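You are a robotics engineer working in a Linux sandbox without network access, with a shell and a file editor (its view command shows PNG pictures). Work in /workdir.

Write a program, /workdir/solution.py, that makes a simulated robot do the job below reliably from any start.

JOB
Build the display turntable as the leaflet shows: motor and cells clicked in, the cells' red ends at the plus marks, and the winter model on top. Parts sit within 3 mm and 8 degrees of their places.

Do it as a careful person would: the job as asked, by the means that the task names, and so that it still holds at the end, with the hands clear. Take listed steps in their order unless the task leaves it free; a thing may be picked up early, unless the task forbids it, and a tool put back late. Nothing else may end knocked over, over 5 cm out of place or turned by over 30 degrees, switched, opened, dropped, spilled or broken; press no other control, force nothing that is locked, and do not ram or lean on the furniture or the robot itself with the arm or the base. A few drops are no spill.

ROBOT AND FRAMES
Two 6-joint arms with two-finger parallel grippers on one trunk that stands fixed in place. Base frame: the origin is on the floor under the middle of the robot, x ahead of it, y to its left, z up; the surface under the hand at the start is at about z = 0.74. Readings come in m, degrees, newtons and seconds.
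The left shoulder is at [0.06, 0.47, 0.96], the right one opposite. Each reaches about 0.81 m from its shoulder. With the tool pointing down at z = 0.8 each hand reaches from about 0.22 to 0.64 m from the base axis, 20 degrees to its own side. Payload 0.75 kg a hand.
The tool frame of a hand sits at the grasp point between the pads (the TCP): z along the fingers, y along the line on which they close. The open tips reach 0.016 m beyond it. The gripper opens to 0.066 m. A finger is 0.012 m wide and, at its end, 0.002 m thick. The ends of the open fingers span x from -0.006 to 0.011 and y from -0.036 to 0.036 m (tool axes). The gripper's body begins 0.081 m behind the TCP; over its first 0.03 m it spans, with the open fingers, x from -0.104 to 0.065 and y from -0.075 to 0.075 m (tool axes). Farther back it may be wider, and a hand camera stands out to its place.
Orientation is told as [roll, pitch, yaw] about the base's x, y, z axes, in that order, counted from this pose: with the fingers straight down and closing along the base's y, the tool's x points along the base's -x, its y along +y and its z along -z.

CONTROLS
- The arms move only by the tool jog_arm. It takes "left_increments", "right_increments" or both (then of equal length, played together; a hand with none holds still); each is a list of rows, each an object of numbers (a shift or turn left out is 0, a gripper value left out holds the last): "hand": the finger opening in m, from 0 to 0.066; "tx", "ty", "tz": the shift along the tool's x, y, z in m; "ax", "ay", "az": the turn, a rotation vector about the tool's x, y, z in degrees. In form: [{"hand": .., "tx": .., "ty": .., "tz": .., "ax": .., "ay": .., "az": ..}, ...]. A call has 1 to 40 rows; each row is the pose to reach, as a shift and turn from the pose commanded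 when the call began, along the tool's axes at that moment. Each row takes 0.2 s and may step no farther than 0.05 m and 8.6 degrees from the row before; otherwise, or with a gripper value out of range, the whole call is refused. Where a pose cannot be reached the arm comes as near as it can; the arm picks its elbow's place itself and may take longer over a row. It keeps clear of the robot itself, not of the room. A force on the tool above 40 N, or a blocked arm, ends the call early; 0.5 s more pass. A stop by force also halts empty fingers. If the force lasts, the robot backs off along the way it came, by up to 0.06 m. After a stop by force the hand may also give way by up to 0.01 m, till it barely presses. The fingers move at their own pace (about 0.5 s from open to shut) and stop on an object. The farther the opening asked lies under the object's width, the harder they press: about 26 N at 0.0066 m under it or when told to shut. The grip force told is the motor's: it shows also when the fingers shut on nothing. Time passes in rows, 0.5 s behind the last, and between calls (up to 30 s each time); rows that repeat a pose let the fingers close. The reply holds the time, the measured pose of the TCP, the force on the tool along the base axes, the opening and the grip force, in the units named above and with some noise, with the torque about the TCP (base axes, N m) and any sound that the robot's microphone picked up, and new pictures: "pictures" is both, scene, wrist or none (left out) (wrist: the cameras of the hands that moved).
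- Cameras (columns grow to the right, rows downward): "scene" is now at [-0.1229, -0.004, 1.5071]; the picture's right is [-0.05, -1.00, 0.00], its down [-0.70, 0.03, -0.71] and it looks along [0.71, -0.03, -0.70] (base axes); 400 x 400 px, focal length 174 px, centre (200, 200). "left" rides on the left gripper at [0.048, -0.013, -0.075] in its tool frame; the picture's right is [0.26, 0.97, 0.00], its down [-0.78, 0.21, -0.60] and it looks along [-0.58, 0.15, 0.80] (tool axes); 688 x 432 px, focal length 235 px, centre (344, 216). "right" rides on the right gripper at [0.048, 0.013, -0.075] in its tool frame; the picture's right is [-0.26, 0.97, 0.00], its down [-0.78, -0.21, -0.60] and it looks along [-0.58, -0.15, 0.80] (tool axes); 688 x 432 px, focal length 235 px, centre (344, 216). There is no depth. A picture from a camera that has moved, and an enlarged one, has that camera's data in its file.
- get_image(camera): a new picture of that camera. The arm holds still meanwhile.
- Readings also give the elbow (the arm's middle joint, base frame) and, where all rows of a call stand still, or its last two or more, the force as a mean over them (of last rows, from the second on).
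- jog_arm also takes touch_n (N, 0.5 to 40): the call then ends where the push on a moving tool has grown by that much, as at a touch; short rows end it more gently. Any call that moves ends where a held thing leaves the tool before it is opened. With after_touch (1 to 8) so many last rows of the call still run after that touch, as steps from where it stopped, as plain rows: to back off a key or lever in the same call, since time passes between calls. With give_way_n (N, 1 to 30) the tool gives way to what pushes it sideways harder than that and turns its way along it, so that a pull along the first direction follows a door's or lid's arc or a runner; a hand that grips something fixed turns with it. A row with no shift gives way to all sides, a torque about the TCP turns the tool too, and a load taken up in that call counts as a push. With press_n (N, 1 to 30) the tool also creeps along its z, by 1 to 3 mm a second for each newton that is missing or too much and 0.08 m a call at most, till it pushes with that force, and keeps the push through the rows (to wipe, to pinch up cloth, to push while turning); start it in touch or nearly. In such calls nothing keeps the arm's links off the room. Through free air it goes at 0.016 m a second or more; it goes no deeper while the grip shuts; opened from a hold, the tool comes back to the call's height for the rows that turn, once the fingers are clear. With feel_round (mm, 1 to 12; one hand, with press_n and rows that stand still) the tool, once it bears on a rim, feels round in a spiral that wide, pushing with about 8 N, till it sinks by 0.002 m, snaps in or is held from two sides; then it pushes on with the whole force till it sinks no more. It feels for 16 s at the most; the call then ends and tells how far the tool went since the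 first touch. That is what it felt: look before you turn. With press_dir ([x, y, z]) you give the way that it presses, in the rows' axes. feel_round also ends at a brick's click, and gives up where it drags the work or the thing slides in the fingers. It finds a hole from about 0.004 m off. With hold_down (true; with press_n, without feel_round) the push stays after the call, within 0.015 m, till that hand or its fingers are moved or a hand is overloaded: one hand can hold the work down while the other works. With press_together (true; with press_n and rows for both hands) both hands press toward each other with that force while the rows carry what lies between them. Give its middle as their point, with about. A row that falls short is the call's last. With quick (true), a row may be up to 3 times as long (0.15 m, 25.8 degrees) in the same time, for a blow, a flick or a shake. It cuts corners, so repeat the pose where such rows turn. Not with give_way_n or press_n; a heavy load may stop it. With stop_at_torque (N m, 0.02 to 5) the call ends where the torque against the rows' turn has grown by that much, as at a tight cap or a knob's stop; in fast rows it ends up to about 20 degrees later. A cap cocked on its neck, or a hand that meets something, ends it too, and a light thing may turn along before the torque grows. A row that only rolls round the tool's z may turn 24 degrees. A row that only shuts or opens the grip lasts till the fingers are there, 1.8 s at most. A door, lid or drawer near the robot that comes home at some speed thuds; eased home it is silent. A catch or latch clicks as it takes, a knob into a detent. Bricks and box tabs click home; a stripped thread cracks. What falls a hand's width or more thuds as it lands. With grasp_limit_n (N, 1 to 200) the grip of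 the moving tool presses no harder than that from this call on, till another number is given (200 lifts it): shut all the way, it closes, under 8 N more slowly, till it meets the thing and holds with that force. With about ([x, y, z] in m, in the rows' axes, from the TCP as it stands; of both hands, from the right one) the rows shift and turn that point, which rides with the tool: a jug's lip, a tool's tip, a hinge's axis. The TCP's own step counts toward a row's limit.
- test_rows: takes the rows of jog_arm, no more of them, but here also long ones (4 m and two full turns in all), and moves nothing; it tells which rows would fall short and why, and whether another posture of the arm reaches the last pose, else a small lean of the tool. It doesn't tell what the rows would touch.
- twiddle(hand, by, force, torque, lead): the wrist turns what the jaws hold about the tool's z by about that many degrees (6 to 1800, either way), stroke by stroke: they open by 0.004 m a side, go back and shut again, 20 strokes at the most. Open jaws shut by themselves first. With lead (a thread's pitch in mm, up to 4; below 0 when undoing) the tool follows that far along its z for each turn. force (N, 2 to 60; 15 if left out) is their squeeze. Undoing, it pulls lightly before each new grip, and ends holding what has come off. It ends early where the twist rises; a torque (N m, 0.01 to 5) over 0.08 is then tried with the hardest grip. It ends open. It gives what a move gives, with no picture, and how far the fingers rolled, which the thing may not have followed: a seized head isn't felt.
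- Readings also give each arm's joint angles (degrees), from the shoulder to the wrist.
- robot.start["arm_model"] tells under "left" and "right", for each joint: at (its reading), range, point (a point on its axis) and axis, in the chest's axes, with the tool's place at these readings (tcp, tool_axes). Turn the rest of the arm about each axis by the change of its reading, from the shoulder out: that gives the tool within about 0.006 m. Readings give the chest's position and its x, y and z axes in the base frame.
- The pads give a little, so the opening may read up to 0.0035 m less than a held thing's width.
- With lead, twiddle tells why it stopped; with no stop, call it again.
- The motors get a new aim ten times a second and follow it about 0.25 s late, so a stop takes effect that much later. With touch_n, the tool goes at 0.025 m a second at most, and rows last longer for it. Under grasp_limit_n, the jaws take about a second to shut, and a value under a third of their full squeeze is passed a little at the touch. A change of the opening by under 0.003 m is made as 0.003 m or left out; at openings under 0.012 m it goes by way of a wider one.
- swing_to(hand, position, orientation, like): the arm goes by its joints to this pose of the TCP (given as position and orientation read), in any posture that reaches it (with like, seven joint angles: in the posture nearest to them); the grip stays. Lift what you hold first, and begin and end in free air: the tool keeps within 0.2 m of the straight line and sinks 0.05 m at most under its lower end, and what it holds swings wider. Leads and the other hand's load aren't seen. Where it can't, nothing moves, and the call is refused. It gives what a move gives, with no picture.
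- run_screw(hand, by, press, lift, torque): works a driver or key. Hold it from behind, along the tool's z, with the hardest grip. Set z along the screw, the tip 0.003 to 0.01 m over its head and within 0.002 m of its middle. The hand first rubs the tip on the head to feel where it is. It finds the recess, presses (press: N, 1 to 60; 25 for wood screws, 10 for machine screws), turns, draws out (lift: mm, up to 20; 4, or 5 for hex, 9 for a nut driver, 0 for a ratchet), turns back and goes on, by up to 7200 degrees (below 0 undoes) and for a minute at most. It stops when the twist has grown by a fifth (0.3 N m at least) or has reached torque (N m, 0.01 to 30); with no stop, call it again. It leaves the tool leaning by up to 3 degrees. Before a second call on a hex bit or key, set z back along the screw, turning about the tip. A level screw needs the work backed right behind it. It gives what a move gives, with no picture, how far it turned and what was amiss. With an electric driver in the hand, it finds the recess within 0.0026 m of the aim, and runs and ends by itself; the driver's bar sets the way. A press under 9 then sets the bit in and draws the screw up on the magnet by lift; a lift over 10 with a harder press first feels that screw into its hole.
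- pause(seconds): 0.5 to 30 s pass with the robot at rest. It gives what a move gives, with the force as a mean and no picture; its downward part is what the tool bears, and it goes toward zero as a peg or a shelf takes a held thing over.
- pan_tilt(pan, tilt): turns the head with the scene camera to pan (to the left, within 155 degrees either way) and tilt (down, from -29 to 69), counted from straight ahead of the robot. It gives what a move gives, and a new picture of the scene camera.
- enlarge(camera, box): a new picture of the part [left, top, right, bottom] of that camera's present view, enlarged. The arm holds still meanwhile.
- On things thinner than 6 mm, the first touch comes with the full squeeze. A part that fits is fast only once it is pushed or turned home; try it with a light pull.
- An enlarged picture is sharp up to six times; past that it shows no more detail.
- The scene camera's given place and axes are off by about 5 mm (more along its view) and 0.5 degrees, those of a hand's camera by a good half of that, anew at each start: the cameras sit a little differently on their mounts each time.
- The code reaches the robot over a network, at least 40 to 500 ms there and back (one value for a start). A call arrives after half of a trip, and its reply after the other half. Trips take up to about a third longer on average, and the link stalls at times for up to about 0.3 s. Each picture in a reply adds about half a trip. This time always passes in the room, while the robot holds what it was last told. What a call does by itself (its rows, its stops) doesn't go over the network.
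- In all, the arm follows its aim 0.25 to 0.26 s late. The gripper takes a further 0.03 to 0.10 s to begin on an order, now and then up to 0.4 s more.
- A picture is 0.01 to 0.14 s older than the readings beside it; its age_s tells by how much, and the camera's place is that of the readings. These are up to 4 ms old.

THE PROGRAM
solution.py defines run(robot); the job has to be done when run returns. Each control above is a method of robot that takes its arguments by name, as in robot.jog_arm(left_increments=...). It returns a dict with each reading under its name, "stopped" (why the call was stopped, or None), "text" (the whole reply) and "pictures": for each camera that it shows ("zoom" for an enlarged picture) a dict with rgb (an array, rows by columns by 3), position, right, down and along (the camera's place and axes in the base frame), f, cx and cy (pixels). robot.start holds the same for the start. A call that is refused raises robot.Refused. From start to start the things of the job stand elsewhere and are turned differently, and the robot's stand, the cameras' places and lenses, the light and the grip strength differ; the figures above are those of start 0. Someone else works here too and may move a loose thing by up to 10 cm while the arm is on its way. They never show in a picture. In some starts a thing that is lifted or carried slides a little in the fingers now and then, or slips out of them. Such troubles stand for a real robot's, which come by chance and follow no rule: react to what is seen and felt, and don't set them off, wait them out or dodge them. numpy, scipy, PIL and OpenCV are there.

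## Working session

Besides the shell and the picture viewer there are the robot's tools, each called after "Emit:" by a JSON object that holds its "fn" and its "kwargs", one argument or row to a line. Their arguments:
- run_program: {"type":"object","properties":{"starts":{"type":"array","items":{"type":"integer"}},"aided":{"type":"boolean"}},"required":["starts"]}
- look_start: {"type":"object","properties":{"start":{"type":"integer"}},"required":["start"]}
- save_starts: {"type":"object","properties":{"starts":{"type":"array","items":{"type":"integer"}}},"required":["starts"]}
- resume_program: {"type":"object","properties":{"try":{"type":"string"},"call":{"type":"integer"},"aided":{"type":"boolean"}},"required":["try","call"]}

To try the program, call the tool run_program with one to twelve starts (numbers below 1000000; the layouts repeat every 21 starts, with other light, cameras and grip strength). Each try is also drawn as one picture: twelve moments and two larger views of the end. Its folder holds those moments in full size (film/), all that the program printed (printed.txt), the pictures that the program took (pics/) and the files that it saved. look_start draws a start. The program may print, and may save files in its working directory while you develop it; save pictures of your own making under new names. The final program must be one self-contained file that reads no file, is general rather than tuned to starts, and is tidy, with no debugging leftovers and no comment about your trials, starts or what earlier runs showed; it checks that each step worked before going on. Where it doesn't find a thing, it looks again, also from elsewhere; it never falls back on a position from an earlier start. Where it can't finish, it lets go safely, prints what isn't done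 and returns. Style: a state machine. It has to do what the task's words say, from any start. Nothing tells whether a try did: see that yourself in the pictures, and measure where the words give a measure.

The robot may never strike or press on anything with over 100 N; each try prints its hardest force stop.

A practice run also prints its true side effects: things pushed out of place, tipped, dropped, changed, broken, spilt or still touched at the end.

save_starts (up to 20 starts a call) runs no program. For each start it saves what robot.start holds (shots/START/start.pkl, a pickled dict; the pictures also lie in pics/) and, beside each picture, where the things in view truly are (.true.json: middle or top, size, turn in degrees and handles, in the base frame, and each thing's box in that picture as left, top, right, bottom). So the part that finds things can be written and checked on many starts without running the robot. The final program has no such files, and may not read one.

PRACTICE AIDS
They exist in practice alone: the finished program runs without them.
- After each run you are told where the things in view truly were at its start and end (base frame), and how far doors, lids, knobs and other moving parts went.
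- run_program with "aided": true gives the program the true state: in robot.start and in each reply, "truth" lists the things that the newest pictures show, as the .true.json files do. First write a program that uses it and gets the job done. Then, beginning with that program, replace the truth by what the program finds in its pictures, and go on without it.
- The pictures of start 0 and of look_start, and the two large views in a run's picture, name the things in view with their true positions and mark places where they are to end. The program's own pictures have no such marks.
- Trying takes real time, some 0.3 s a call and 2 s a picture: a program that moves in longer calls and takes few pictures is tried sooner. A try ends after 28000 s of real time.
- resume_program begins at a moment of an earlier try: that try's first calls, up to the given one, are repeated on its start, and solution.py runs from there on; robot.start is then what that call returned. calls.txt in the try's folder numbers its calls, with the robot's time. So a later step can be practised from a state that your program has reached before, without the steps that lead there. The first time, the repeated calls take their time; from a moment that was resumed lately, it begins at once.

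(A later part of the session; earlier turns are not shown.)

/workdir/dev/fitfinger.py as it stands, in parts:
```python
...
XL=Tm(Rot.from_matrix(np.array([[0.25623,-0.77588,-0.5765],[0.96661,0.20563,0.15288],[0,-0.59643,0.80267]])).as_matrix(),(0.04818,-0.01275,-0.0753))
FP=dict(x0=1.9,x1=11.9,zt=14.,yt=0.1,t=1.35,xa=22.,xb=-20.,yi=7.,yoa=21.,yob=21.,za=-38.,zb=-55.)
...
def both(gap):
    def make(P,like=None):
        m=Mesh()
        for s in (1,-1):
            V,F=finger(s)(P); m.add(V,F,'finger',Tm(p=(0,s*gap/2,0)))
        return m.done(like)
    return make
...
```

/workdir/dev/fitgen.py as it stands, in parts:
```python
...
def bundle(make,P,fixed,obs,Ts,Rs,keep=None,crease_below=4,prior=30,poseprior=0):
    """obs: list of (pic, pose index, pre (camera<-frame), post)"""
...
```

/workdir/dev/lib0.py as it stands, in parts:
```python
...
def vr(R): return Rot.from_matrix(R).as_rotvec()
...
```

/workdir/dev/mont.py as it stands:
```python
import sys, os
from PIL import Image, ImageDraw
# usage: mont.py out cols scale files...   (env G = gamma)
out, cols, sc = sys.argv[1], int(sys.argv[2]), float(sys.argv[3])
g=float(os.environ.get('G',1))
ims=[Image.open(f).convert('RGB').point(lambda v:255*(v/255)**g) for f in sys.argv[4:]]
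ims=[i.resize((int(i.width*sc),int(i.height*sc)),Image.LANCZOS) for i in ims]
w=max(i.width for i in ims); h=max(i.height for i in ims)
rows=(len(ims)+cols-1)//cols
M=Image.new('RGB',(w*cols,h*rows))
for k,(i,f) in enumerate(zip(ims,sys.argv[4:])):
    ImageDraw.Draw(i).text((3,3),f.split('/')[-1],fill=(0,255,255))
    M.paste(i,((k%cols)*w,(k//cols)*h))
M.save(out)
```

View /tmp/m.png

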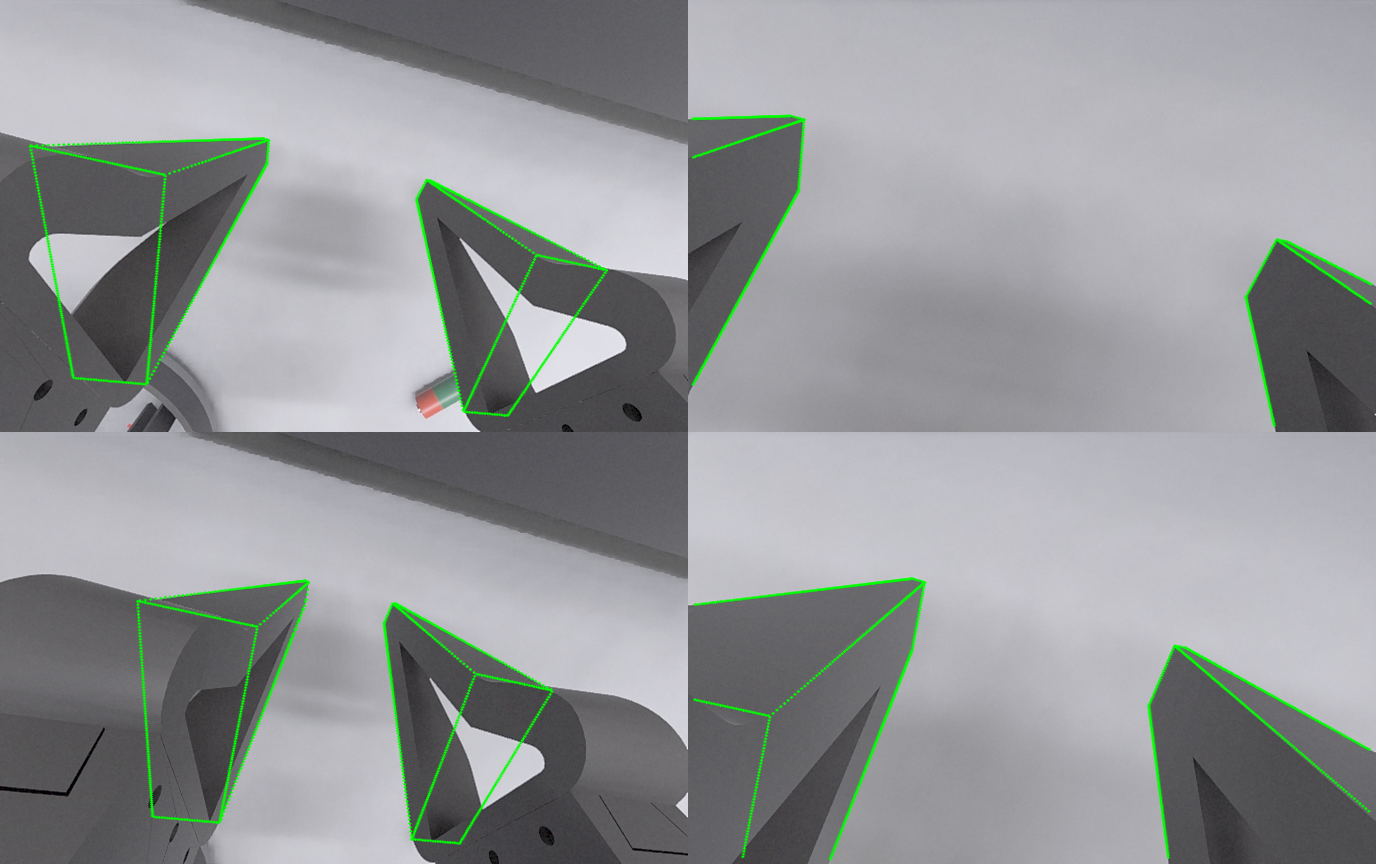

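```bash
cd /workdir/dev; cat > /tmp/a.py <<'EOF'
import sys; sys.path.insert(0,'/workdir/dev')
from fitfinger import *
import io,contextlib
FP.update({'x0': 1.95, 'x1': 11.9, 'zt': 14.0, 'yt': -0.13, 't': 1.62, 'xa': 22.43, 'xb': -22.34, 'yi': 6.75, 'yoa': 24.83})
XR=Tm(Rot.from_matrix(np.array([[-0.25623,-0.77588,-0.5765],[0.96661,-0.20563,-0.15288],[0,-0.59643,0.80267]])).as_matrix(),(0.04818,0.01275,-0.0753))
out={}
for h,X in (('left',XL),('right',XR)):
    D=[]
    for s in range(20):
        st=pickle.load(open(f'/workdir/shots/{s}/start.pkl','rb')); pic=st['pictures'][h]
        with contextlib.redirect_stdout(io.StringIO()):
            P,Ts=bundle(both(.066),FP,set(FP),[(pic,0,inv(X),np.eye(4))],[np.eye(4)],[20,14,10,6,4,3,2],keep=keep,crease_below=0,poseprior=3e5)
        D.append(np.r_[Ts[0][:3,3]*1e3,np.degrees(vr(Ts[0][:3,:3]))]); out[s,h]=inv(Ts[0])@X
    D=np.array(D); print(h,'median',np.median(D,0),'sd',D.std(0)); print(D[:10])
pickle.dump(out,open('/tmp/mounts.pkl','wb'))
EOF
python3 /tmp/a.py
```

```text
left median [-3.23  0.76  1.05  0.19  0.24  0.04] sd [2.42 1.56 2.52 0.15 0.17 0.22]
[[-4.2   3.15  6.15  0.21  0.2  -0.05]
 [-1.05  0.93  4.59  0.19  0.49  0.26]
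 [-1.77  0.19 -3.84 -0.05  0.37  0.07]
 [-6.77  0.71  1.19  0.11  0.38 -0.11]
 [-6.05  2.29  0.28  0.36  0.13  0.08]
 [-2.36 -0.14 -0.99  0.08  0.23  0.14]
 [-2.04  3.38  0.76 -0.1   0.53 -0.1 ]
 [-4.35  0.82  3.86  0.19  0.19  0.  ]
 [-4.71  0.68  3.72  0.06  0.33 -0.04]
 [-3.24  0.11  0.94  0.2   0.36 -0.03]]
right median [-3.03  0.26  0.72 -0.18  0.28 -0.1 ] sd [1.99 1.75 3.26 0.42 0.17 1.17]
[[-2.33  1.59 -0.06 -0.04  0.43 -0.13]
 [-2.84  0.13  0.76 -0.18  0.59  0.1 ]
 [-5.4   0.38 -0.93 -0.15  0.43 -0.47]
 [-3.75  1.89 -1.14 -0.3   0.25 -0.05]
 [-6.67 -2.6   1.68 -1.07  0.02 -3.13]
 [-4.24 -1.19 -0.05 -0.2   0.24 -0.19]
 [-3.    1.61  3.87  0.08  0.34 -0.26]
 [-2.15  0.06  0.9  -0.19  0.53  0.05]
 [-3.02 -1.55 -0.29  0.14  0.43  0.07]
 [-3.04 -0.67 -3.92 -0.    0.11 -0.44]]
```

```bash
cd /workdir; ls; ls dev runs; wc -l dev/*.py; cat dev/lib0.py; cat dev/kin.py
```

```text
dev
pics
runs
shots
solution.py
start0
dev:
basemodel.py
e1.py
e2.py
e3.py
e4.py
fitbase.py
fitfinger.py
fitgen.py
kin.py
lib0.py
mont.py
vis0.py

runs:
002_start1
003_start0
004_start0
005_start11
006_start19
007_start12
007_start4
007_start6
007_start7
   37 dev/basemodel.py
   28 dev/e1.py
   28 dev/e2.py
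   28 dev/e3.py
   22 dev/e4.py
   74 dev/fitbase.py
   37 dev/fitfinger.py
   47 dev/fitgen.py
   31 dev/kin.py
   53 dev/lib0.py
   14 dev/mont.py
  125 dev/vis0.py
  524 total
import numpy as np, pickle
from scipy.spatial.transform import Rotation as Rot
R0 = np.diag([-1., 1., -1.])
def rpy2R(o): return Rot.from_euler('xyz', o, degrees=True).as_matrix() @ R0
def R2rpy(R): return Rot.from_matrix(R @ R0.T).as_euler('xyz', degrees=True)
def rv(v): return Rot.from_rotvec(v).as_matrix()
def vr(R): return Rot.from_matrix(R).as_rotvec()
def unit(v): v=np.asarray(v,float); return v/np.linalg.norm(v)
SH={'left':np.array([.06,.47,.96]),'right':np.array([.06,-.47,.96])}
def tool(hand,p,yaw,tilt):
    d=np.asarray(p,float)[:2]-SH[hand][:2]; d=d/np.linalg.norm(d)
    return rv(np.radians(tilt)*np.array([d[1],-d[0],0]))@rpy2R([0,0,yaw])
def radial(hand,p):
    d=np.asarray(p,float)[:2]-SH[hand][:2]; return np.degrees(np.arctan2(d[1],d[0]))
class Bot:
    def __init__(s,robot):
        s.r=robot; s.last=robot.start; s.log=[]
        s.cmd={h:s.pose(h) for h in SH}
    def pose(s,h): return np.array(s.last[h+'_position']), rpy2R(s.last[h+'_orientation'])
    def call(s,name,**k):
        r=getattr(s.r,name)(**k)
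        if 'left_position' in r: s.last=r
        s.log.append((name,k,{a:b for a,b in r.items()},dict(s.cmd)))
        return r
    def swing(s,h,p,R):
        s.cmd[h]=(np.array(p,float),R)
        return s.call('swing_to',hand=h,position=list(map(float,p)),orientation=list(map(float,R2rpy(R))))
    def rows(s,h,p,R,hand=None,step=0.035,astep=7.,hold=0):
        p0,R0_=s.cmd[h]
        dp=R0_.T@(np.asarray(p)-p0); dr=np.degrees(vr(R0_.T@R))
        n=int(max(1,np.ceil(np.linalg.norm(dp)/step),np.ceil(np.linalg.norm(dr)/astep)))
        rows=[]
        for i in list(range(1,n+1))+[n]*hold:
            t=i/n
            row=dict(zip(('tx','ty','tz','ax','ay','az'),map(float,np.r_[dp*t,dr*t])))
            if hand is not None: row['hand']=hand
            rows.append(row)
        return rows
    def move(s,h,p,R,hand=None,step=0.035,astep=7.,hold=0,quiet=False,**k):
        rows=s.rows(h,p,R,hand,step,astep,hold)
        s.cmd[h]=(np.array(p,float),R)
        r=s.call('jog_arm',**{h+'_increments':rows},**k)
        p1,R1=s.pose(h)
        if not quiet: print('move',h,np.round(p,4),'err mm',np.round((p1-p)*1e3,1),'deg',np.round(np.degrees(vr(R1@R.T)),1),'F',r[h+'_contact_force'],'gap',r[h+'_finger_gap'],r['stopped'])
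        return r
    def zoom_at(s,cam,pic,P,z):
        d=np.asarray(P)-pic['position']
        u=pic['cx']+pic['f']*d@pic['right']/(d@pic['along']); v=pic['cy']+pic['f']*d@pic['down']/(d@pic['along'])
        H,W=pic['rgb'].shape[:2]; w,h=W/z,H/z
        u=np.clip(u,w/2,W-w/2); v=np.clip(v,h/2,H-h/2)
        return s.call('enlarge',camera=cam,box=[float(u-w/2),float(v-h/2),float(u+w/2),float(v+h/2)])
    def save(s,name='log.pkl'):
        pickle.dump(s.log,open(name,'wb'))
import numpy as np, pickle
from scipy.spatial.transform import Rotation as Rot
R0 = np.diag([-1., 1., -1.])
def rpy2R(o): return Rot.from_euler('xyz', o, degrees=True).as_matrix() @ R0
def rv(v): return Rot.from_rotvec(v).as_matrix()
def vr(R): return Rot.from_matrix(R).as_rotvec()
J=[0,1,3,4,5,6]
class Kin:
    def __init__(s,m,chest):
        s.at=np.radians(m['at'])[J]; s.pt=np.array(m['point'])[J]+chest; ax=np.array(m['axis'])[J]
        s.ax=ax/np.linalg.norm(ax,axis=1)[:,None]
        s.p=np.array(m['tcp'])+chest; s.R=Rot.from_matrix(np.array(m['tool_axes']).T).as_matrix()
        s.rng=np.radians(m['range'])[J]
    def fk(s,q,jac=False):
        R=np.eye(3); t=np.zeros(3); A=[];P=[]
        for i in range(6):
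            A.append(R@s.ax[i]); P.append(R@s.pt[i]+t)
            Ri=rv(s.ax[i]*(q[i]-s.at[i]))
            t=t+R@(s.pt[i]-Ri@s.pt[i]); R=R@Ri
        p=R@s.p+t; Rt=R@s.R
        if not jac: return p,Rt
        A=np.array(A);P=np.array(P)
        return p,Rt,np.vstack([np.cross(A,p-P).T,A.T])
    def ik(s,p,R,q):
        q=np.array(q,float)
        for _ in range(30):
            p1,R1,Jm=s.fk(q,True)
            e=np.r_[p-p1,vr(R@R1.T)]
            if np.abs(e).max()<1e-7: break
            q+=np.linalg.solve(Jm.T@Jm+1e-8*np.eye(6),Jm.T@e)
        return q
```

```bash
cd /workdir; cat dev/vis0.py dev/basemodel.py dev/fitgen.py
```

```text
import numpy as np, cv2, pickle, json
from scipy.spatial.transform import Rotation as Rot
from scipy.spatial import ConvexHull
def rv(v): return Rot.from_rotvec(v).as_matrix()
def vr(R): return Rot.from_matrix(R).as_rotvec()
def Tm(R=np.eye(3),p=(0,0,0)):
    T=np.eye(4); T[:3,:3]=R; T[:3,3]=p; return T
def inv(T): return Tm(T[:3,:3].T,-T[:3,:3].T@T[:3,3])
def app(T,P): return np.asarray(P)@T[:3,:3].T+T[:3,3]
def Rz(a): return rv([0,0,np.radians(a)])
def camT(pic):
    R=np.array([pic['right'],pic['down'],pic['along']]).T
    return Tm(Rot.from_matrix(R).as_matrix(),pic['position'])
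def proj(pic,P): return P[...,:2]/P[...,2:]*pic['f']+[pic['cx']-.5,pic['cy']-.5]
MATS=['table','dark','floor','post','steel','red','green','orange','yellow','white','brass','can','felt','bed','finger']
COL=np.array([(165,165,170),(28,28,30),(105,106,110),(80,80,84),(120,120,120),(150,35,30),(35,85,50),(160,70,25),(170,130,25),(165,160,150),(110,80,20),(110,110,112),(125,40,45),(55,55,58),(22,22,22)],float)
M={n:i for i,n in enumerate(MATS)}
class Mesh:
    def __init__(s): s.V=[]; s.F=[]; s.mat=[]; s.tag=[]
    def add(s,V,F,mats,T=None,tag=''):
        V=np.asarray(V,float)*1e-3
        if T is not None: V=app(T,V)
        o=len(s.V); s.V+=list(V)
        for i,f in enumerate(F):
            s.F.append(np.array(f)+o); s.mat.append(M[mats if isinstance(mats,str) else mats[i]]); s.tag.append(tag)
        return s
    def lathe(s,prof,mats,n=32,T=None,tag=''):
        # prof: (r,z) bottom to top along the outside; closed ring if all r>0
        a=2*np.pi*np.arange(n)/n; k=2/(1+np.cos(np.pi/n))
        solid=prof[0][0]==0
        pr=prof[1:-1] if solid else prof
        V=[(r*k*np.cos(t),r*k*np.sin(t),z) for r,z in pr for t in a]
        F=[];mm=[]; ms=[mats]*len(prof) if isinstance(mats,str) else mats
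        if solid: F.append(list(range(n))[::-1]); mm.append(ms[0])
        for j in range(len(pr)-(1 if solid else 0)):
            j2=(j+1)%len(pr)
            for i in range(n):
                i2=(i+1)%n; F.append([j*n+i,j*n+i2,j2*n+i2,j2*n+i]); mm.append(ms[j+solid])
        if solid: F.append([(len(pr)-1)*n+i for i in range(n)]); mm.append(ms[len(pr)])
        return s.add(V,F,mm,T,tag)
    def prism(s,poly,z0,z1,mat,T=None,tag=''):
        n=len(poly); V=[(x,y,z) for z in (z0,z1) for x,y in poly]
        F=[list(range(n))[::-1],list(range(n,2*n))]+[[i,(i+1)%n,n+(i+1)%n,n+i] for i in range(n)]
        return s.add(V,F,mat,T,tag)
    def done(s,like=None):
        s.V=np.array(s.V); s.mat=np.array(s.mat)
        if like is not None:
            s.E=like.E; return s
        N=np.array([np.cross(s.V[f],s.V[np.roll(f,-1)]).sum(0) for f in s.F]); s.N=N/np.maximum(np.linalg.norm(N,axis=1),1e-15)[:,None]
        s.P=np.array([s.V[f[0]] for f in s.F])
        d={}
        for i,f in enumerate(s.F):
            for a,b in zip(f,np.roll(f,-1)): d[a,b]=i
        s.E=np.array([(a,b,i,d[b,a]) for (a,b),i in d.items() if a<b])
        return s
def box(x0,x1,y0,y1): return [(x0,y0),(x1,y0),(x1,y1),(x0,y1)]
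def render(pic,bodies):
    H,W=pic['rgb'].shape[:2]
    iz=np.zeros((H,W),np.float32); mat=np.zeros((H,W),np.int8); who=np.full((H,W),-1,np.int8); shade=np.ones((H,W),np.float32)
    xs=((np.arange(W)+.5-pic['cx'])/pic['f']).astype(np.float32); ys=((np.arange(H)+.5-pic['cy'])/pic['f']).astype(np.float32)
    for b,(m,T) in enumerate(bodies):
        V=app(T,m.V); N=m.N@T[:3,:3].T; D=(N*app(T,m.P)).sum(1)
        ok=V[:,2]>.004; uv=proj(pic,np.where(ok[:,None],V,1.)); uv=np.clip(uv,-2e4,2e4)
        for i in np.flatnonzero(D<-1e-5):
            f=m.F[i]
            if not ok[f].all(): continue
            p=uv[f]; x0,y0=np.maximum(np.floor(p.min(0)),0).astype(int); x1,y1=np.minimum(np.ceil(p.max(0))+1,(W,H)).astype(int)
            if x1<=x0 or y1<=y0: continue
            k=np.zeros((y1-y0,x1-x0),np.uint8); cv2.fillPoly(k,[np.round((p-(x0,y0))*16).astype(np.int32)],1,shift=4)
            z=(N[i,0]*xs[None,x0:x1]+N[i,1]*ys[y0:y1,None]+N[i,2])/D[i]
            z=np.clip(z,1/V[f,2].max(),1/V[f,2].min())
            k=(k>0)&(z>iz[y0:y1,x0:x1])
            iz[y0:y1,x0:x1][k]=z[k]; mat[y0:y1,x0:x1][k]=m.mat[i]; who[y0:y1,x0:x1][k]=b; shade[y0:y1,x0:x1][k]=.75+.35*m.N[i,2]+.15*m.N[i,0]
    return iz,mat,who,shade
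def edges(pic,bodies,b,maps=None,step=4.,contrast=25,crease=None):
    iz,mat,who,_=maps or render(pic,bodies)
    H,W=iz.shape; m,T=bodies[b]
    V=app(T,m.V); front=((m.N@T[:3,:3].T)*app(T,m.P)).sum(1)<0
    fa,fb=front[m.E[:,2]],front[m.E[:,3]]
    sel=(fa!=fb)|(fa&(m.mat[m.E[:,2]]!=m.mat[m.E[:,3]]))
    if crease: sel|=fa&fb&((m.N[m.E[:,2]]*m.N[m.E[:,3]]).sum(1)<crease)
    sel&=(V[m.E[:,0],2]>.004)&(V[m.E[:,1],2]>.004)
    E=m.E[sel]; a,c=proj(pic,V[E[:,0]]),proj(pic,V[E[:,1]]); L=np.minimum(np.linalg.norm(c-a,axis=1),3000)
    cum=np.r_[0,np.cumsum(L)]; sN=np.arange(step/2,cum[-1],step); e=np.searchsorted(cum,sN)-1; t=(sN-cum[e])/L[e]
    E=E[e]; P=V[E[:,0]]*(1-t[:,None])+V[E[:,1]]*t[:,None]
    uv=proj(pic,P); d=(c-a)[e]; d/=np.linalg.norm(d,axis=1)[:,None]; n=np.c_[-d[:,1],d[:,0]]
    ok=(uv[:,0]>4)&(uv[:,0]<W-5)&(uv[:,1]>4)&(uv[:,1]<H-5)
    E,t,P,uv,n=E[ok],t[ok],P[ok],uv[ok],n[ok]
    def at(A,o): q=np.round(uv+o*n).astype(int); return A[q[:,1],q[:,0]]
    far=np.minimum(at(iz,1.5),at(iz,-1.5)); near=np.maximum(at(iz,1.5),at(iz,-1.5))
    tol=.0005+2.5*P[:,2]/pic['f']
    vis=(far*(P[:,2]-tol)<1)&((near*(P[:,2]-3*tol)<1))
    ma,mb=at(mat,-1.6),at(mat,1.6)
    own=np.where(front[E[:,2]],m.mat[E[:,2]],m.mat[E[:,3]])
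    vis&=((ma==own)&(at(who,-1.6)==b))|((mb==own)&(at(who,1.6)==b))
    dc=COL[mb]-COL[ma]
    if crease is None: vis&=(np.linalg.norm(dc,axis=1)>contrast)&(ma==at(mat,-2.8))&(mb==at(mat,2.8))
    return dict(v0=E[vis,0],v1=E[vis,1],t=t[vis],uv=uv[vis],n=n[vis],dc=dc[vis],f=np.where(front[E[:,2]],E[:,2],E[:,3])[vis],ma=ma[vis],mb=mb[vis])
def points(m,e): return m.V[e['v0']]*(1-e['t'][:,None])+m.V[e['v1']]*e['t'][:,None]
def measure(img,uv,n,dc,R):
    o=np.arange(-R-1,R+1.01,.5); tn=np.c_[n[:,1],-n[:,0]]
    pr=0
    for k in (-1,0,1):
        q=(uv[:,None]+o[None,:,None]*n[:,None]+k*tn[:,None]).astype(np.float32)
        pr=pr+cv2.remap(img,q[...,0],q[...,1],cv2.INTER_LINEAR,borderMode=cv2.BORDER_REPLICATE)/3
    pr=(pr*(dc/np.linalg.norm(dc,axis=1)[:,None])[:,None]).sum(2)
    g=(pr[:,2:]-pr[:,:-2]); o=o[1:-1]
    sc=g*np.exp(-.5*(o/R)**2)
    pk=(g[:,1:-1]>=g[:,:-2])&(g[:,1:-1]>=g[:,2:])
    i=np.argmax(np.where(pk,sc[:,1:-1],-1e9),1)+1; r=np.arange(len(i))
    a,b,c=g[r,i-1],g[r,i],g[r,i+1]
    return o[i]+.25*(a-c)/np.minimum(a-2*b+c,-1e-6),np.where(pk[r,i-1],b,0)
def prep(pic): return cv2.GaussianBlur(pic['rgb'].astype(np.float32),(0,0),.7)
def overlay(pic,bodies,g=.6,sc=2,which=None,crease=.85):
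    im=(255*(pic['rgb']/255.)**g).astype(np.uint8); im=cv2.resize(im,None,fx=sc,fy=sc,interpolation=cv2.INTER_CUBIC)
    maps=render(pic,bodies)
    for b in (range(len(bodies)) if which is None else which):
        e=edges(pic,bodies,b,maps,step=2.5,crease=crease)
        for u in e['uv']: cv2.circle(im,tuple(np.round(((u+.5)*sc-.5)*8).astype(int)),6,(0,255,0) if b%2==0 else (255,255,0),-1,cv2.LINE_AA,3)
    return im
def save(name,ims,cols=2):
    h=max(i.shape[0] for i in ims); w=max(i.shape[1] for i in ims); rows=-(-len(ims)//cols)
    A=np.zeros((h*rows,w*cols,3),np.uint8)
    for k,i in enumerate(ims): A[k//cols*h:k//cols*h+i.shape[0],k%cols*w:k%cols*w+i.shape[1]]=i
    cv2.imwrite(name,A[...,::-1])
from vis0 import *
P0=dict(floor=4.,ro=92.,ri=87.,rh=16.,sr=7.,sh=23.,shaft=3.5,stop=56.,sch=1.2,schh=2.5,px=-34.,py=34.,pr=5.,ph=23.,pshaft=2.5,ptop=39.,pch=1.,pchh=2.,
 mx=-56.,my=33.,mro=16.,mri=12.6,mh=11.,mch=1.5,fr=72.,fgap=5.5,ft=4.,fw=8.,ftop=36.,fslot=3.,fbot=29.,fch=2.,fchh=3.,y1=-30.,y2=-58.,bl=24.5,bw=3.5,bh=6.,
 cx=17.,cl=2.5,cy0=7.5,cy1=10.,ch=13.,cch=1.5,cchh=2.5,ex0=26.,et=1.2,ew=6.,eh=13.,ex1=29.,eh1=19.,ew1=6.,plx=37.5,pll=6.,plw=1.5,mix=-38.,mil=6.,miw=1.25,sww=9.,swy=94.,swz0=5.,swz1=12.)
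XZ=Tm(np.array([[1,0,0],[0,0,-1],[0,1,0]]))   # prism drawn in (x,z), extruded along -y
YZ=Tm(np.array([[0,0,1],[1,0,0],[0,1,0]]))    # prism drawn in (y,z), extruded along x
def at(x,y,yaw=0): return Tm(Rz(yaw),(x*1e-3,y*1e-3,0))
def base(P,like=None):
    p=type('P',(),P); m=Mesh(); f=p.floor
    m.lathe([(0,0),(p.ri+1,0),(p.ri+1,f),(0,f)],'floor',48,tag='floor')
    m.lathe([(p.ro,0),(p.ro,p.rh),(p.ri,p.rh),(p.ri,f),(p.ri,0)],['dark','dark','dark','floor','dark'],96,tag='rim')
    m.lathe([(0,f),(p.sr,f),(p.sr,p.sh),(0,p.sh)],['post','post','floor'],tag='sh')
    m.lathe([(0,p.sh),(p.shaft,p.sh),(p.shaft,p.stop-p.schh),(p.shaft-p.sch,p.stop),(0,p.stop)],'steel',24,tag='shaft')
    m.lathe([(0,f),(p.pr,f),(p.pr,p.ph),(0,p.ph)],['post','post','floor'],T=at(p.px,p.py),tag='psh')
    m.lathe([(0,p.ph),(p.pshaft,p.ph),(p.pshaft,p.ptop-p.pchh),(p.pshaft-p.pch,p.ptop),(0,p.ptop)],'steel',24,T=at(p.px,p.py),tag='pshaft')
    m.lathe([(p.mro,f),(p.mro,p.mh),(p.mri+p.mch,p.mh),(p.mri,p.mh-p.mch),(p.mri,f)],'dark',48,T=at(p.mx,p.my),tag='ring')
    prof=[(-p.fw,f),(p.fw,f),(p.fw,p.ftop),(p.fslot+p.fch,p.ftop),(p.fslot,p.ftop-p.fchh),(p.fslot,p.fbot),(-p.fslot,p.fbot),(-p.fslot,p.ftop-p.fchh),(-p.fslot-p.fch,p.ftop),(-p.fw,p.ftop)]
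    for a in (90,210,330):
        m.prism(prof,p.fr+p.fgap,p.fr+p.fgap+p.ft,'dark',at(0,0,a)@YZ,'fork'); m.prism(prof,p.fr-p.fgap-p.ft,p.fr-p.fgap,'dark',at(0,0,a)@YZ,'fork')
    for y in (p.y1,p.y2):
        m.prism(box(-p.bl,p.bl,-p.bw,p.bw),f,p.bh,'bed',at(0,y),'bed')
        for a in (0,180):
            for x in (-p.cx,p.cx):
                m.prism([(p.cy0,f),(p.cy1,f),(p.cy1,p.ch),(p.cy0+p.cch,p.ch),(p.cy0,p.ch-p.cchh)],x-p.cl,x+p.cl,'dark',at(0,y,a)@YZ,'clip')
            m.prism([(p.ex0,f),(p.ex0+p.et,f),(p.ex0+p.et,p.eh),(p.ex1+p.et,p.eh1-.5),(p.ex1,p.eh1),(p.ex0,p.eh)],-p.ew,p.ew,'steel',at(0,y,a)@XZ,'end')
        l,w=p.pll,p.plw
        m.prism([(l,-w),(l,w),(w,w),(w,l),(-w,l),(-w,w),(-l,w),(-l,-w),(-w,-w),(-w,-l),(w,-l),(w,-w)],f,f+.15,'red',at(p.plx,y),'plus')
        m.prism(box(-p.mil,p.mil,-p.miw,p.miw),f,f+.15,'bed',at(p.mix,y),'minus')
    m.prism(box(-p.sww,p.sww,-p.swy,-90.5),p.swz0,p.swz1,'red',tag='switch')
    return m.done(like)
def load_views(run,hand='left'):
    log=pickle.load(open(f'/workdir/runs/{run}/log.pkl','rb')); G=[]
    for name,k,r,cmd in log:
        if name=='get_image': G.append(dict(pics=[r['pictures'][k['camera']]],r=r,hand=k['camera']))
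        elif name=='enlarge' and G: G[-1]['pics'].append(r['pictures']['zoom'])
        if 'left_position' in r and G and name=='get_image': G[-1]['r']=r
    return G
import sys,time; sys.path.insert(0,'/workdir/dev')
from basemodel import *
np.set_printoptions(suppress=True,linewidth=200,precision=2)
def dT(x): return Tm(rv(x[:3]),x[3:6])
CHROMA=[M[n] for n in ('red','green','orange','yellow','brass','felt')]
def collect(pic,m,T,R,crease=None,others=(),keep=None):
    e=edges(pic,[(m,T)]+list(others),0,step=3,crease=crease,contrast=15)
    if keep is not None:
        ok=keep(pic,e,m); e={k:v[ok] for k,v in e.items()}
    if len(e['uv'])<5: return None
    if 'img' not in pic: pic['img']=prep(pic)
    ch=(np.isin(e['ma'],CHROMA)|np.isin(e['mb'],CHROMA))&(e['ma']!=e['mb'])
    e['dc'][ch]-=e['dc'][ch].mean(1,keepdims=True)
    weak=(np.linalg.norm(e['dc'],axis=1)<15)|(~ch&(np.isin(e['ma'],[M['can'],M['white'],M['steel']])|np.isin(e['mb'],[M['can'],M['white'],M['steel']])))
    e['dc'][weak]=1
    d,g=measure(pic['img'],e['uv'],e['n'],e['dc'],R)
    d2,g2=measure(pic['img'],e['uv'],e['n'],-e['dc'],R); sw=weak&(g2>g); d[sw]=d2[sw]; g[sw]=g2[sw]
    e['q']=e['uv']+d[:,None]*e['n']; e['w']=np.clip((g-2)/10,0,1); e['pic']=pic
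    return e
def res(e,m,T): return ((proj(e['pic'],app(T,points(m,e)))-e['q'])*e['n']).sum(1)
def bundle(make,P,fixed,obs,Ts,Rs,keep=None,crease_below=4,prior=30,poseprior=0):
    """obs: list of (pic, pose index, pre (camera<-frame), post)"""
    P=dict(P); keys=[k for k in P if k not in fixed]; nk=len(keys)
    for R in Rs:
        m=make(P); dV=[]
        for k in keys:
            Q=dict(P); Q[k]+=.01; dV.append((make(Q,m).V-m.V)/.01)
        dV=np.array(dV).reshape(nk,len(m.V),3)
        ES=[collect(pic,m,A@Ts[i]@B,R,crease=.85 if R<=crease_below else None,keep=keep) for pic,i,A,B in obs]
        x=np.zeros(nk); V0=m.V.copy()
        for it in range(5):
            n=nk+6*len(Ts); H=np.zeros((n,n)); b=np.zeros(n); allr=[]
            for e,(pic,i,A,B) in zip(ES,obs):
                if e is None: continue
                T=A@Ts[i]@B; X=points(m,e); Pc=app(T,X); r=res(e,m,T)
                gc=np.c_[e['n'][:,0],e['n'][:,1],-(e['n']*Pc[:,:2]).sum(1)/Pc[:,2]]*pic['f']/Pc[:,2:]; gm=gc@T[:3,:3]
                Jp=((dV[:,e['v0']]*(1-e['t'])[None,:,None]+dV[:,e['v1']]*e['t'][None,:,None])*gm[None]).sum(2).T
                g2=gc@(A@Ts[i])[:3,:3]
                J=np.c_[Jp,np.cross(app(B,X),g2),g2]; w=e['w']/(1+(r/(R*.25))**2); idx=np.r_[np.arange(nk),nk+6*i+np.arange(6)]
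                H[np.ix_(idx,idx)]+=J.T@(J*w[:,None]); b[idx]+=J.T@(w*r); allr.append(r[e['w']>.5])
            H[np.arange(nk),np.arange(nk)]+=prior
            H[np.arange(nk,n),np.arange(nk,n)]+=np.tile(np.r_[[1e3+poseprior]*3,[1e4]*3],len(Ts))
            dx=-np.linalg.solve(H,b); x+=dx[:nk]; m.V=V0+np.tensordot(x,dV,1)
            Ts=[T@dT(dx[nk+6*i:][:6]) for i,T in enumerate(Ts)]
        for k,v in zip(keys,x): P[k]+=float(v)
    print('median',np.median(np.abs(np.concatenate(allr))).round(2),{k:round(v,2) for k,v in P.items()})
    return P,Ts
```

```bash
cd /workdir; ls runs/004_start0/pics | head -80; cat dev/e4.py; cat dev/fitfinger.py; cat shots/0/pics/000_scene.true.json | head -c 3000
```

```text
000_left.json
000_left.png
000_right.json
000_right.png
000_scene.json
000_scene.png
003_left.json
003_left.png
004_zoom.json
004_zoom.png
005_zoom.json
005_zoom.png
006_zoom.json
006_zoom.png
007_zoom.json
007_zoom.png
008_zoom.json
008_zoom.png
009_zoom.json
009_zoom.png
010_zoom.json
010_zoom.png
011_zoom.json
011_zoom.png
013_zoom.json
013_zoom.png
015_left.json
015_left.png
016_zoom.json
016_zoom.png
017_zoom.json
017_zoom.png
018_zoom.json
018_zoom.png
019_zoom.json
019_zoom.png
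020_zoom.json
020_zoom.png
021_zoom.json
021_zoom.png
022_zoom.json
022_zoom.png
024_left.json
024_left.png
025_zoom.json
025_zoom.png
028_left.json
028_left.png
029_zoom.json
029_zoom.png
031_left.json
031_left.png
032_zoom.json
032_zoom.png
034_left.json
034_left.png
035_zoom.json
035_zoom.png
038_left.json
038_left.png
039_zoom.json
039_zoom.png
041_left.json
041_left.png
042_zoom.json
042_zoom.png
def run(robot):
    b=Bot(robot); rng=np.random.default_rng(1)
    T={t['name']:t for t in robot.start['truth']}
    C=np.array(T['turntable base']['centre'])*[1,1,0]+[0,0,.75]
    b.swing('right',[0.3,-0.45,1.05],rpy2R([0,0,0]))
    b.swing('left',[0.3,0.45,1.05],rpy2R([0,0,0]))
    for h in ('left','right'):
        s=1 if h=='left' else -1
        for off,hh,dy in (((-.2,.12),.12,0),((-.08,.05),.11,30),((-.12,-.06),.13,-50),((-.03,.16),.12,-50),((-.2,.3),.14,20),((-.22,0),.11,0),((-.05,.04),.12,-110),((-.15,.1),.22,60)):
            p=C+[off[0],off[1]*s,hh]; p[0]=max(p[0],.25)
            d=C-p; yaw=np.degrees(np.arctan2(d[1],d[0])); 
            if abs(dy)>100: yaw=radial(h,p)+dy*s
            tilt=0
            while np.linalg.norm(p-tool(h,p,yaw,tilt)[:,2]*.2-SH[h])>.585 and tilt<45: tilt+=3
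            R=tool(h,p,yaw,tilt)
            b.move(h,p,R,quiet=True,hold=1)
            b.call('get_image',camera=h)
            for k in range(3):
                b.move(h,p+rng.normal(size=3)*.012,rv(rng.normal(size=3)*.03)@R,quiet=True,hold=1)
            b.call('get_image',camera=h)
        b.swing(h,[0.3,0.45*s,1.05],rpy2R([0,0,0]))
    b.save()
from fitgen import *
XL=Tm(Rot.from_matrix(np.array([[0.25623,-0.77588,-0.5765],[0.96661,0.20563,0.15288],[0,-0.59643,0.80267]])).as_matrix(),(0.04818,-0.01275,-0.0753))
FP=dict(x0=1.9,x1=11.9,zt=14.,yt=0.1,t=1.35,xa=22.,xb=-20.,yi=7.,yoa=21.,yob=21.,za=-38.,zb=-55.)
def finger(side):
    def make(P,like=None):
        p=type('P',(),P); m=Mesh()
        yi=lambda z:p.yt+(p.yi-p.yt)*(p.zt-z)/(p.zt+55)
        V=[(p.x0,p.yt,p.zt),(p.x1,p.yt,p.zt),(p.x1,p.yt+p.t,p.zt+.2),(p.x0,p.yt+p.t,p.zt+.2),(p.xb,yi(p.zb),p.zb),(p.xa,yi(p.za),p.za),(p.xa,p.yoa,p.za),(p.xb,p.yob,p.zb)]
        F=[[0,1,2,3],[7,6,5,4],[0,4,5,1],[1,5,6,2],[2,6,7,3],[3,7,4,0]]
        if side<0: V=[(x,-y,z) for x,y,z in V]; F=[f[::-1] for f in F]
        return V,F
    return make
def both(gap):
    def make(P,like=None):
        m=Mesh()
        for s in (1,-1):
            V,F=finger(s)(P); m.add(V,F,'finger',Tm(p=(0,s*gap/2,0)))
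        return m.done(like)
    return make
def keep(pic,e,m):
    z=points(m,e)[:,2]; x=points(m,e)[:,0]
    return (z>-.022)|((z>-.045)&(x<0))
if __name__=='__main__':
    G=load_views('006_start19')[12:]
    gaps=[.066,.0499,.0351,.02,.0099]
    # one mesh with both fingers cannot share the gap, so each finger is an observation of its own
    def mk(P,like=None):
        V,F=finger(1)(P); return Mesh().add(V,F,'finger').done(like)
    obs=[]
    MIR=np.diag([1.,-1,1,1])
    for g,gap in zip(G,gaps):
        for pic in g['pics']:
            obs.append((pic,0,inv(XL),Tm(p=(0,gap/2,0))))
            if gap>.03: obs.append((pic,0,inv(XL),MIR@Tm(p=(0,gap/2,0))))
    P,Ts=bundle(mk,FP,{'za','zb','yob','zt','x1'},obs,[np.eye(4)],[10,8,6,4,3,2.5],keep=keep,crease_below=0,poseprior=1e7)
    print(Ts[0][:3,3]*1e3,np.degrees(vr(Ts[0][:3,:3])))
    save('/tmp/m.png',[overlay(G[i]['pics'][j],[(both(gaps[i])(P),inv(XL)@Ts[0])],sc=1,g=.5) for i in (0,2) for j in (0,1)])
{"time_s": 0.0, "things": [{"name": "turntable base", "centre": [0.557, 0.032, 0.768], "size": [0.184, 0.186, 0.056], "yaw": -91.0, "tilt": 0, "foot_top_z": [0.74, 0.796], "box": [174, 198, 205, 225]}, {"name": "small gear", "centre": [0.569, 0.177, 0.746], "size": [0.034, 0.034, 0.013], "yaw": 102.0, "tilt": 0, "foot_top_z": [0.74, 0.753]}, {"name": "large gear", "centre": [0.676, 0.297, 0.746], "size": [0.056, 0.056, 0.013], "yaw": -86.0, "tilt": 0, "foot_top_z": [0.74, 0.753], "box": [143, 197, 152, 203]}, {"name": "orange roller", "centre": [0.42, 0.108, 0.749], "size": [0.019, 0.018, 0.018], "yaw": 151.0, "tilt": 0, "foot_top_z": [0.74, 0.758]}, {"name": "turntable platter", "centre": [0.447, -0.248, 0.758], "size": [0.182, 0.182, 0.037], "yaw": 16.0, "tilt": 0, "foot_top_z": [0.74, 0.777], "box": [224, 211, 259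, 240]}, {"name": "mounted winter model", "centre": [0.46, -0.432, 0.766], "size": [0.05, 0.134, 0.052], "yaw": -118.0, "tilt": 0, "foot_top_z": [0.74, 0.792], "box": [269, 209, 282, 226]}, {"name": "small motor", "centre": [0.377, 0.027, 0.752], "size": [0.024, 0.024, 0.024], "yaw": -135.0, "tilt": 0, "foot_top_z": [0.74, 0.764]}, {"name": "green cell", "centre": [0.459, 0.186, 0.747], "size": [0.05, 0.014, 0.014], "yaw": -166.0, "tilt": 0, "foot_top_z": [0.74, 0.754]}, {"name": "green cell", "centre": [0.36, 0.119, 0.747], "size": [0.05, 0.014, 0.014], "yaw": 4.0, "tilt": 0, "foot_top_z": [0.74, 0.754]}, {"name": "cell rest", "centre": [0.496, 0.285, 0.745], "size": [0.1, 0.064, 0.01], "yaw": -90.0, "tilt": 0, "foot_top_z": [0.74, 0.749], "box": [134, 217, 154, 228]}, {"name": "roller rest", "centre": [0.606, 0.285, 0.744], "size": [0.13, 0.05, 0.009], "yaw": -90.0, "tilt": 0, "foot_top_z": [0.74, 0.749], "box": [136, 204, 159, 212]}]}
```

View /workdir/start0/pics/000_left.png

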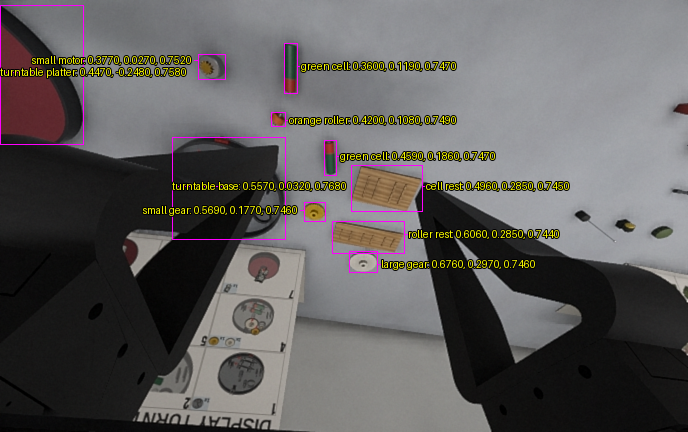

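```bash
cd /workdir; G=0.8 python3 dev/mont.py /tmp/m.png 3 0.9 runs/004_start0/pics/00[4-9]_zoom.png runs/004_start0/pics/01[013]_zoom.png
```

```text
(no output)
```

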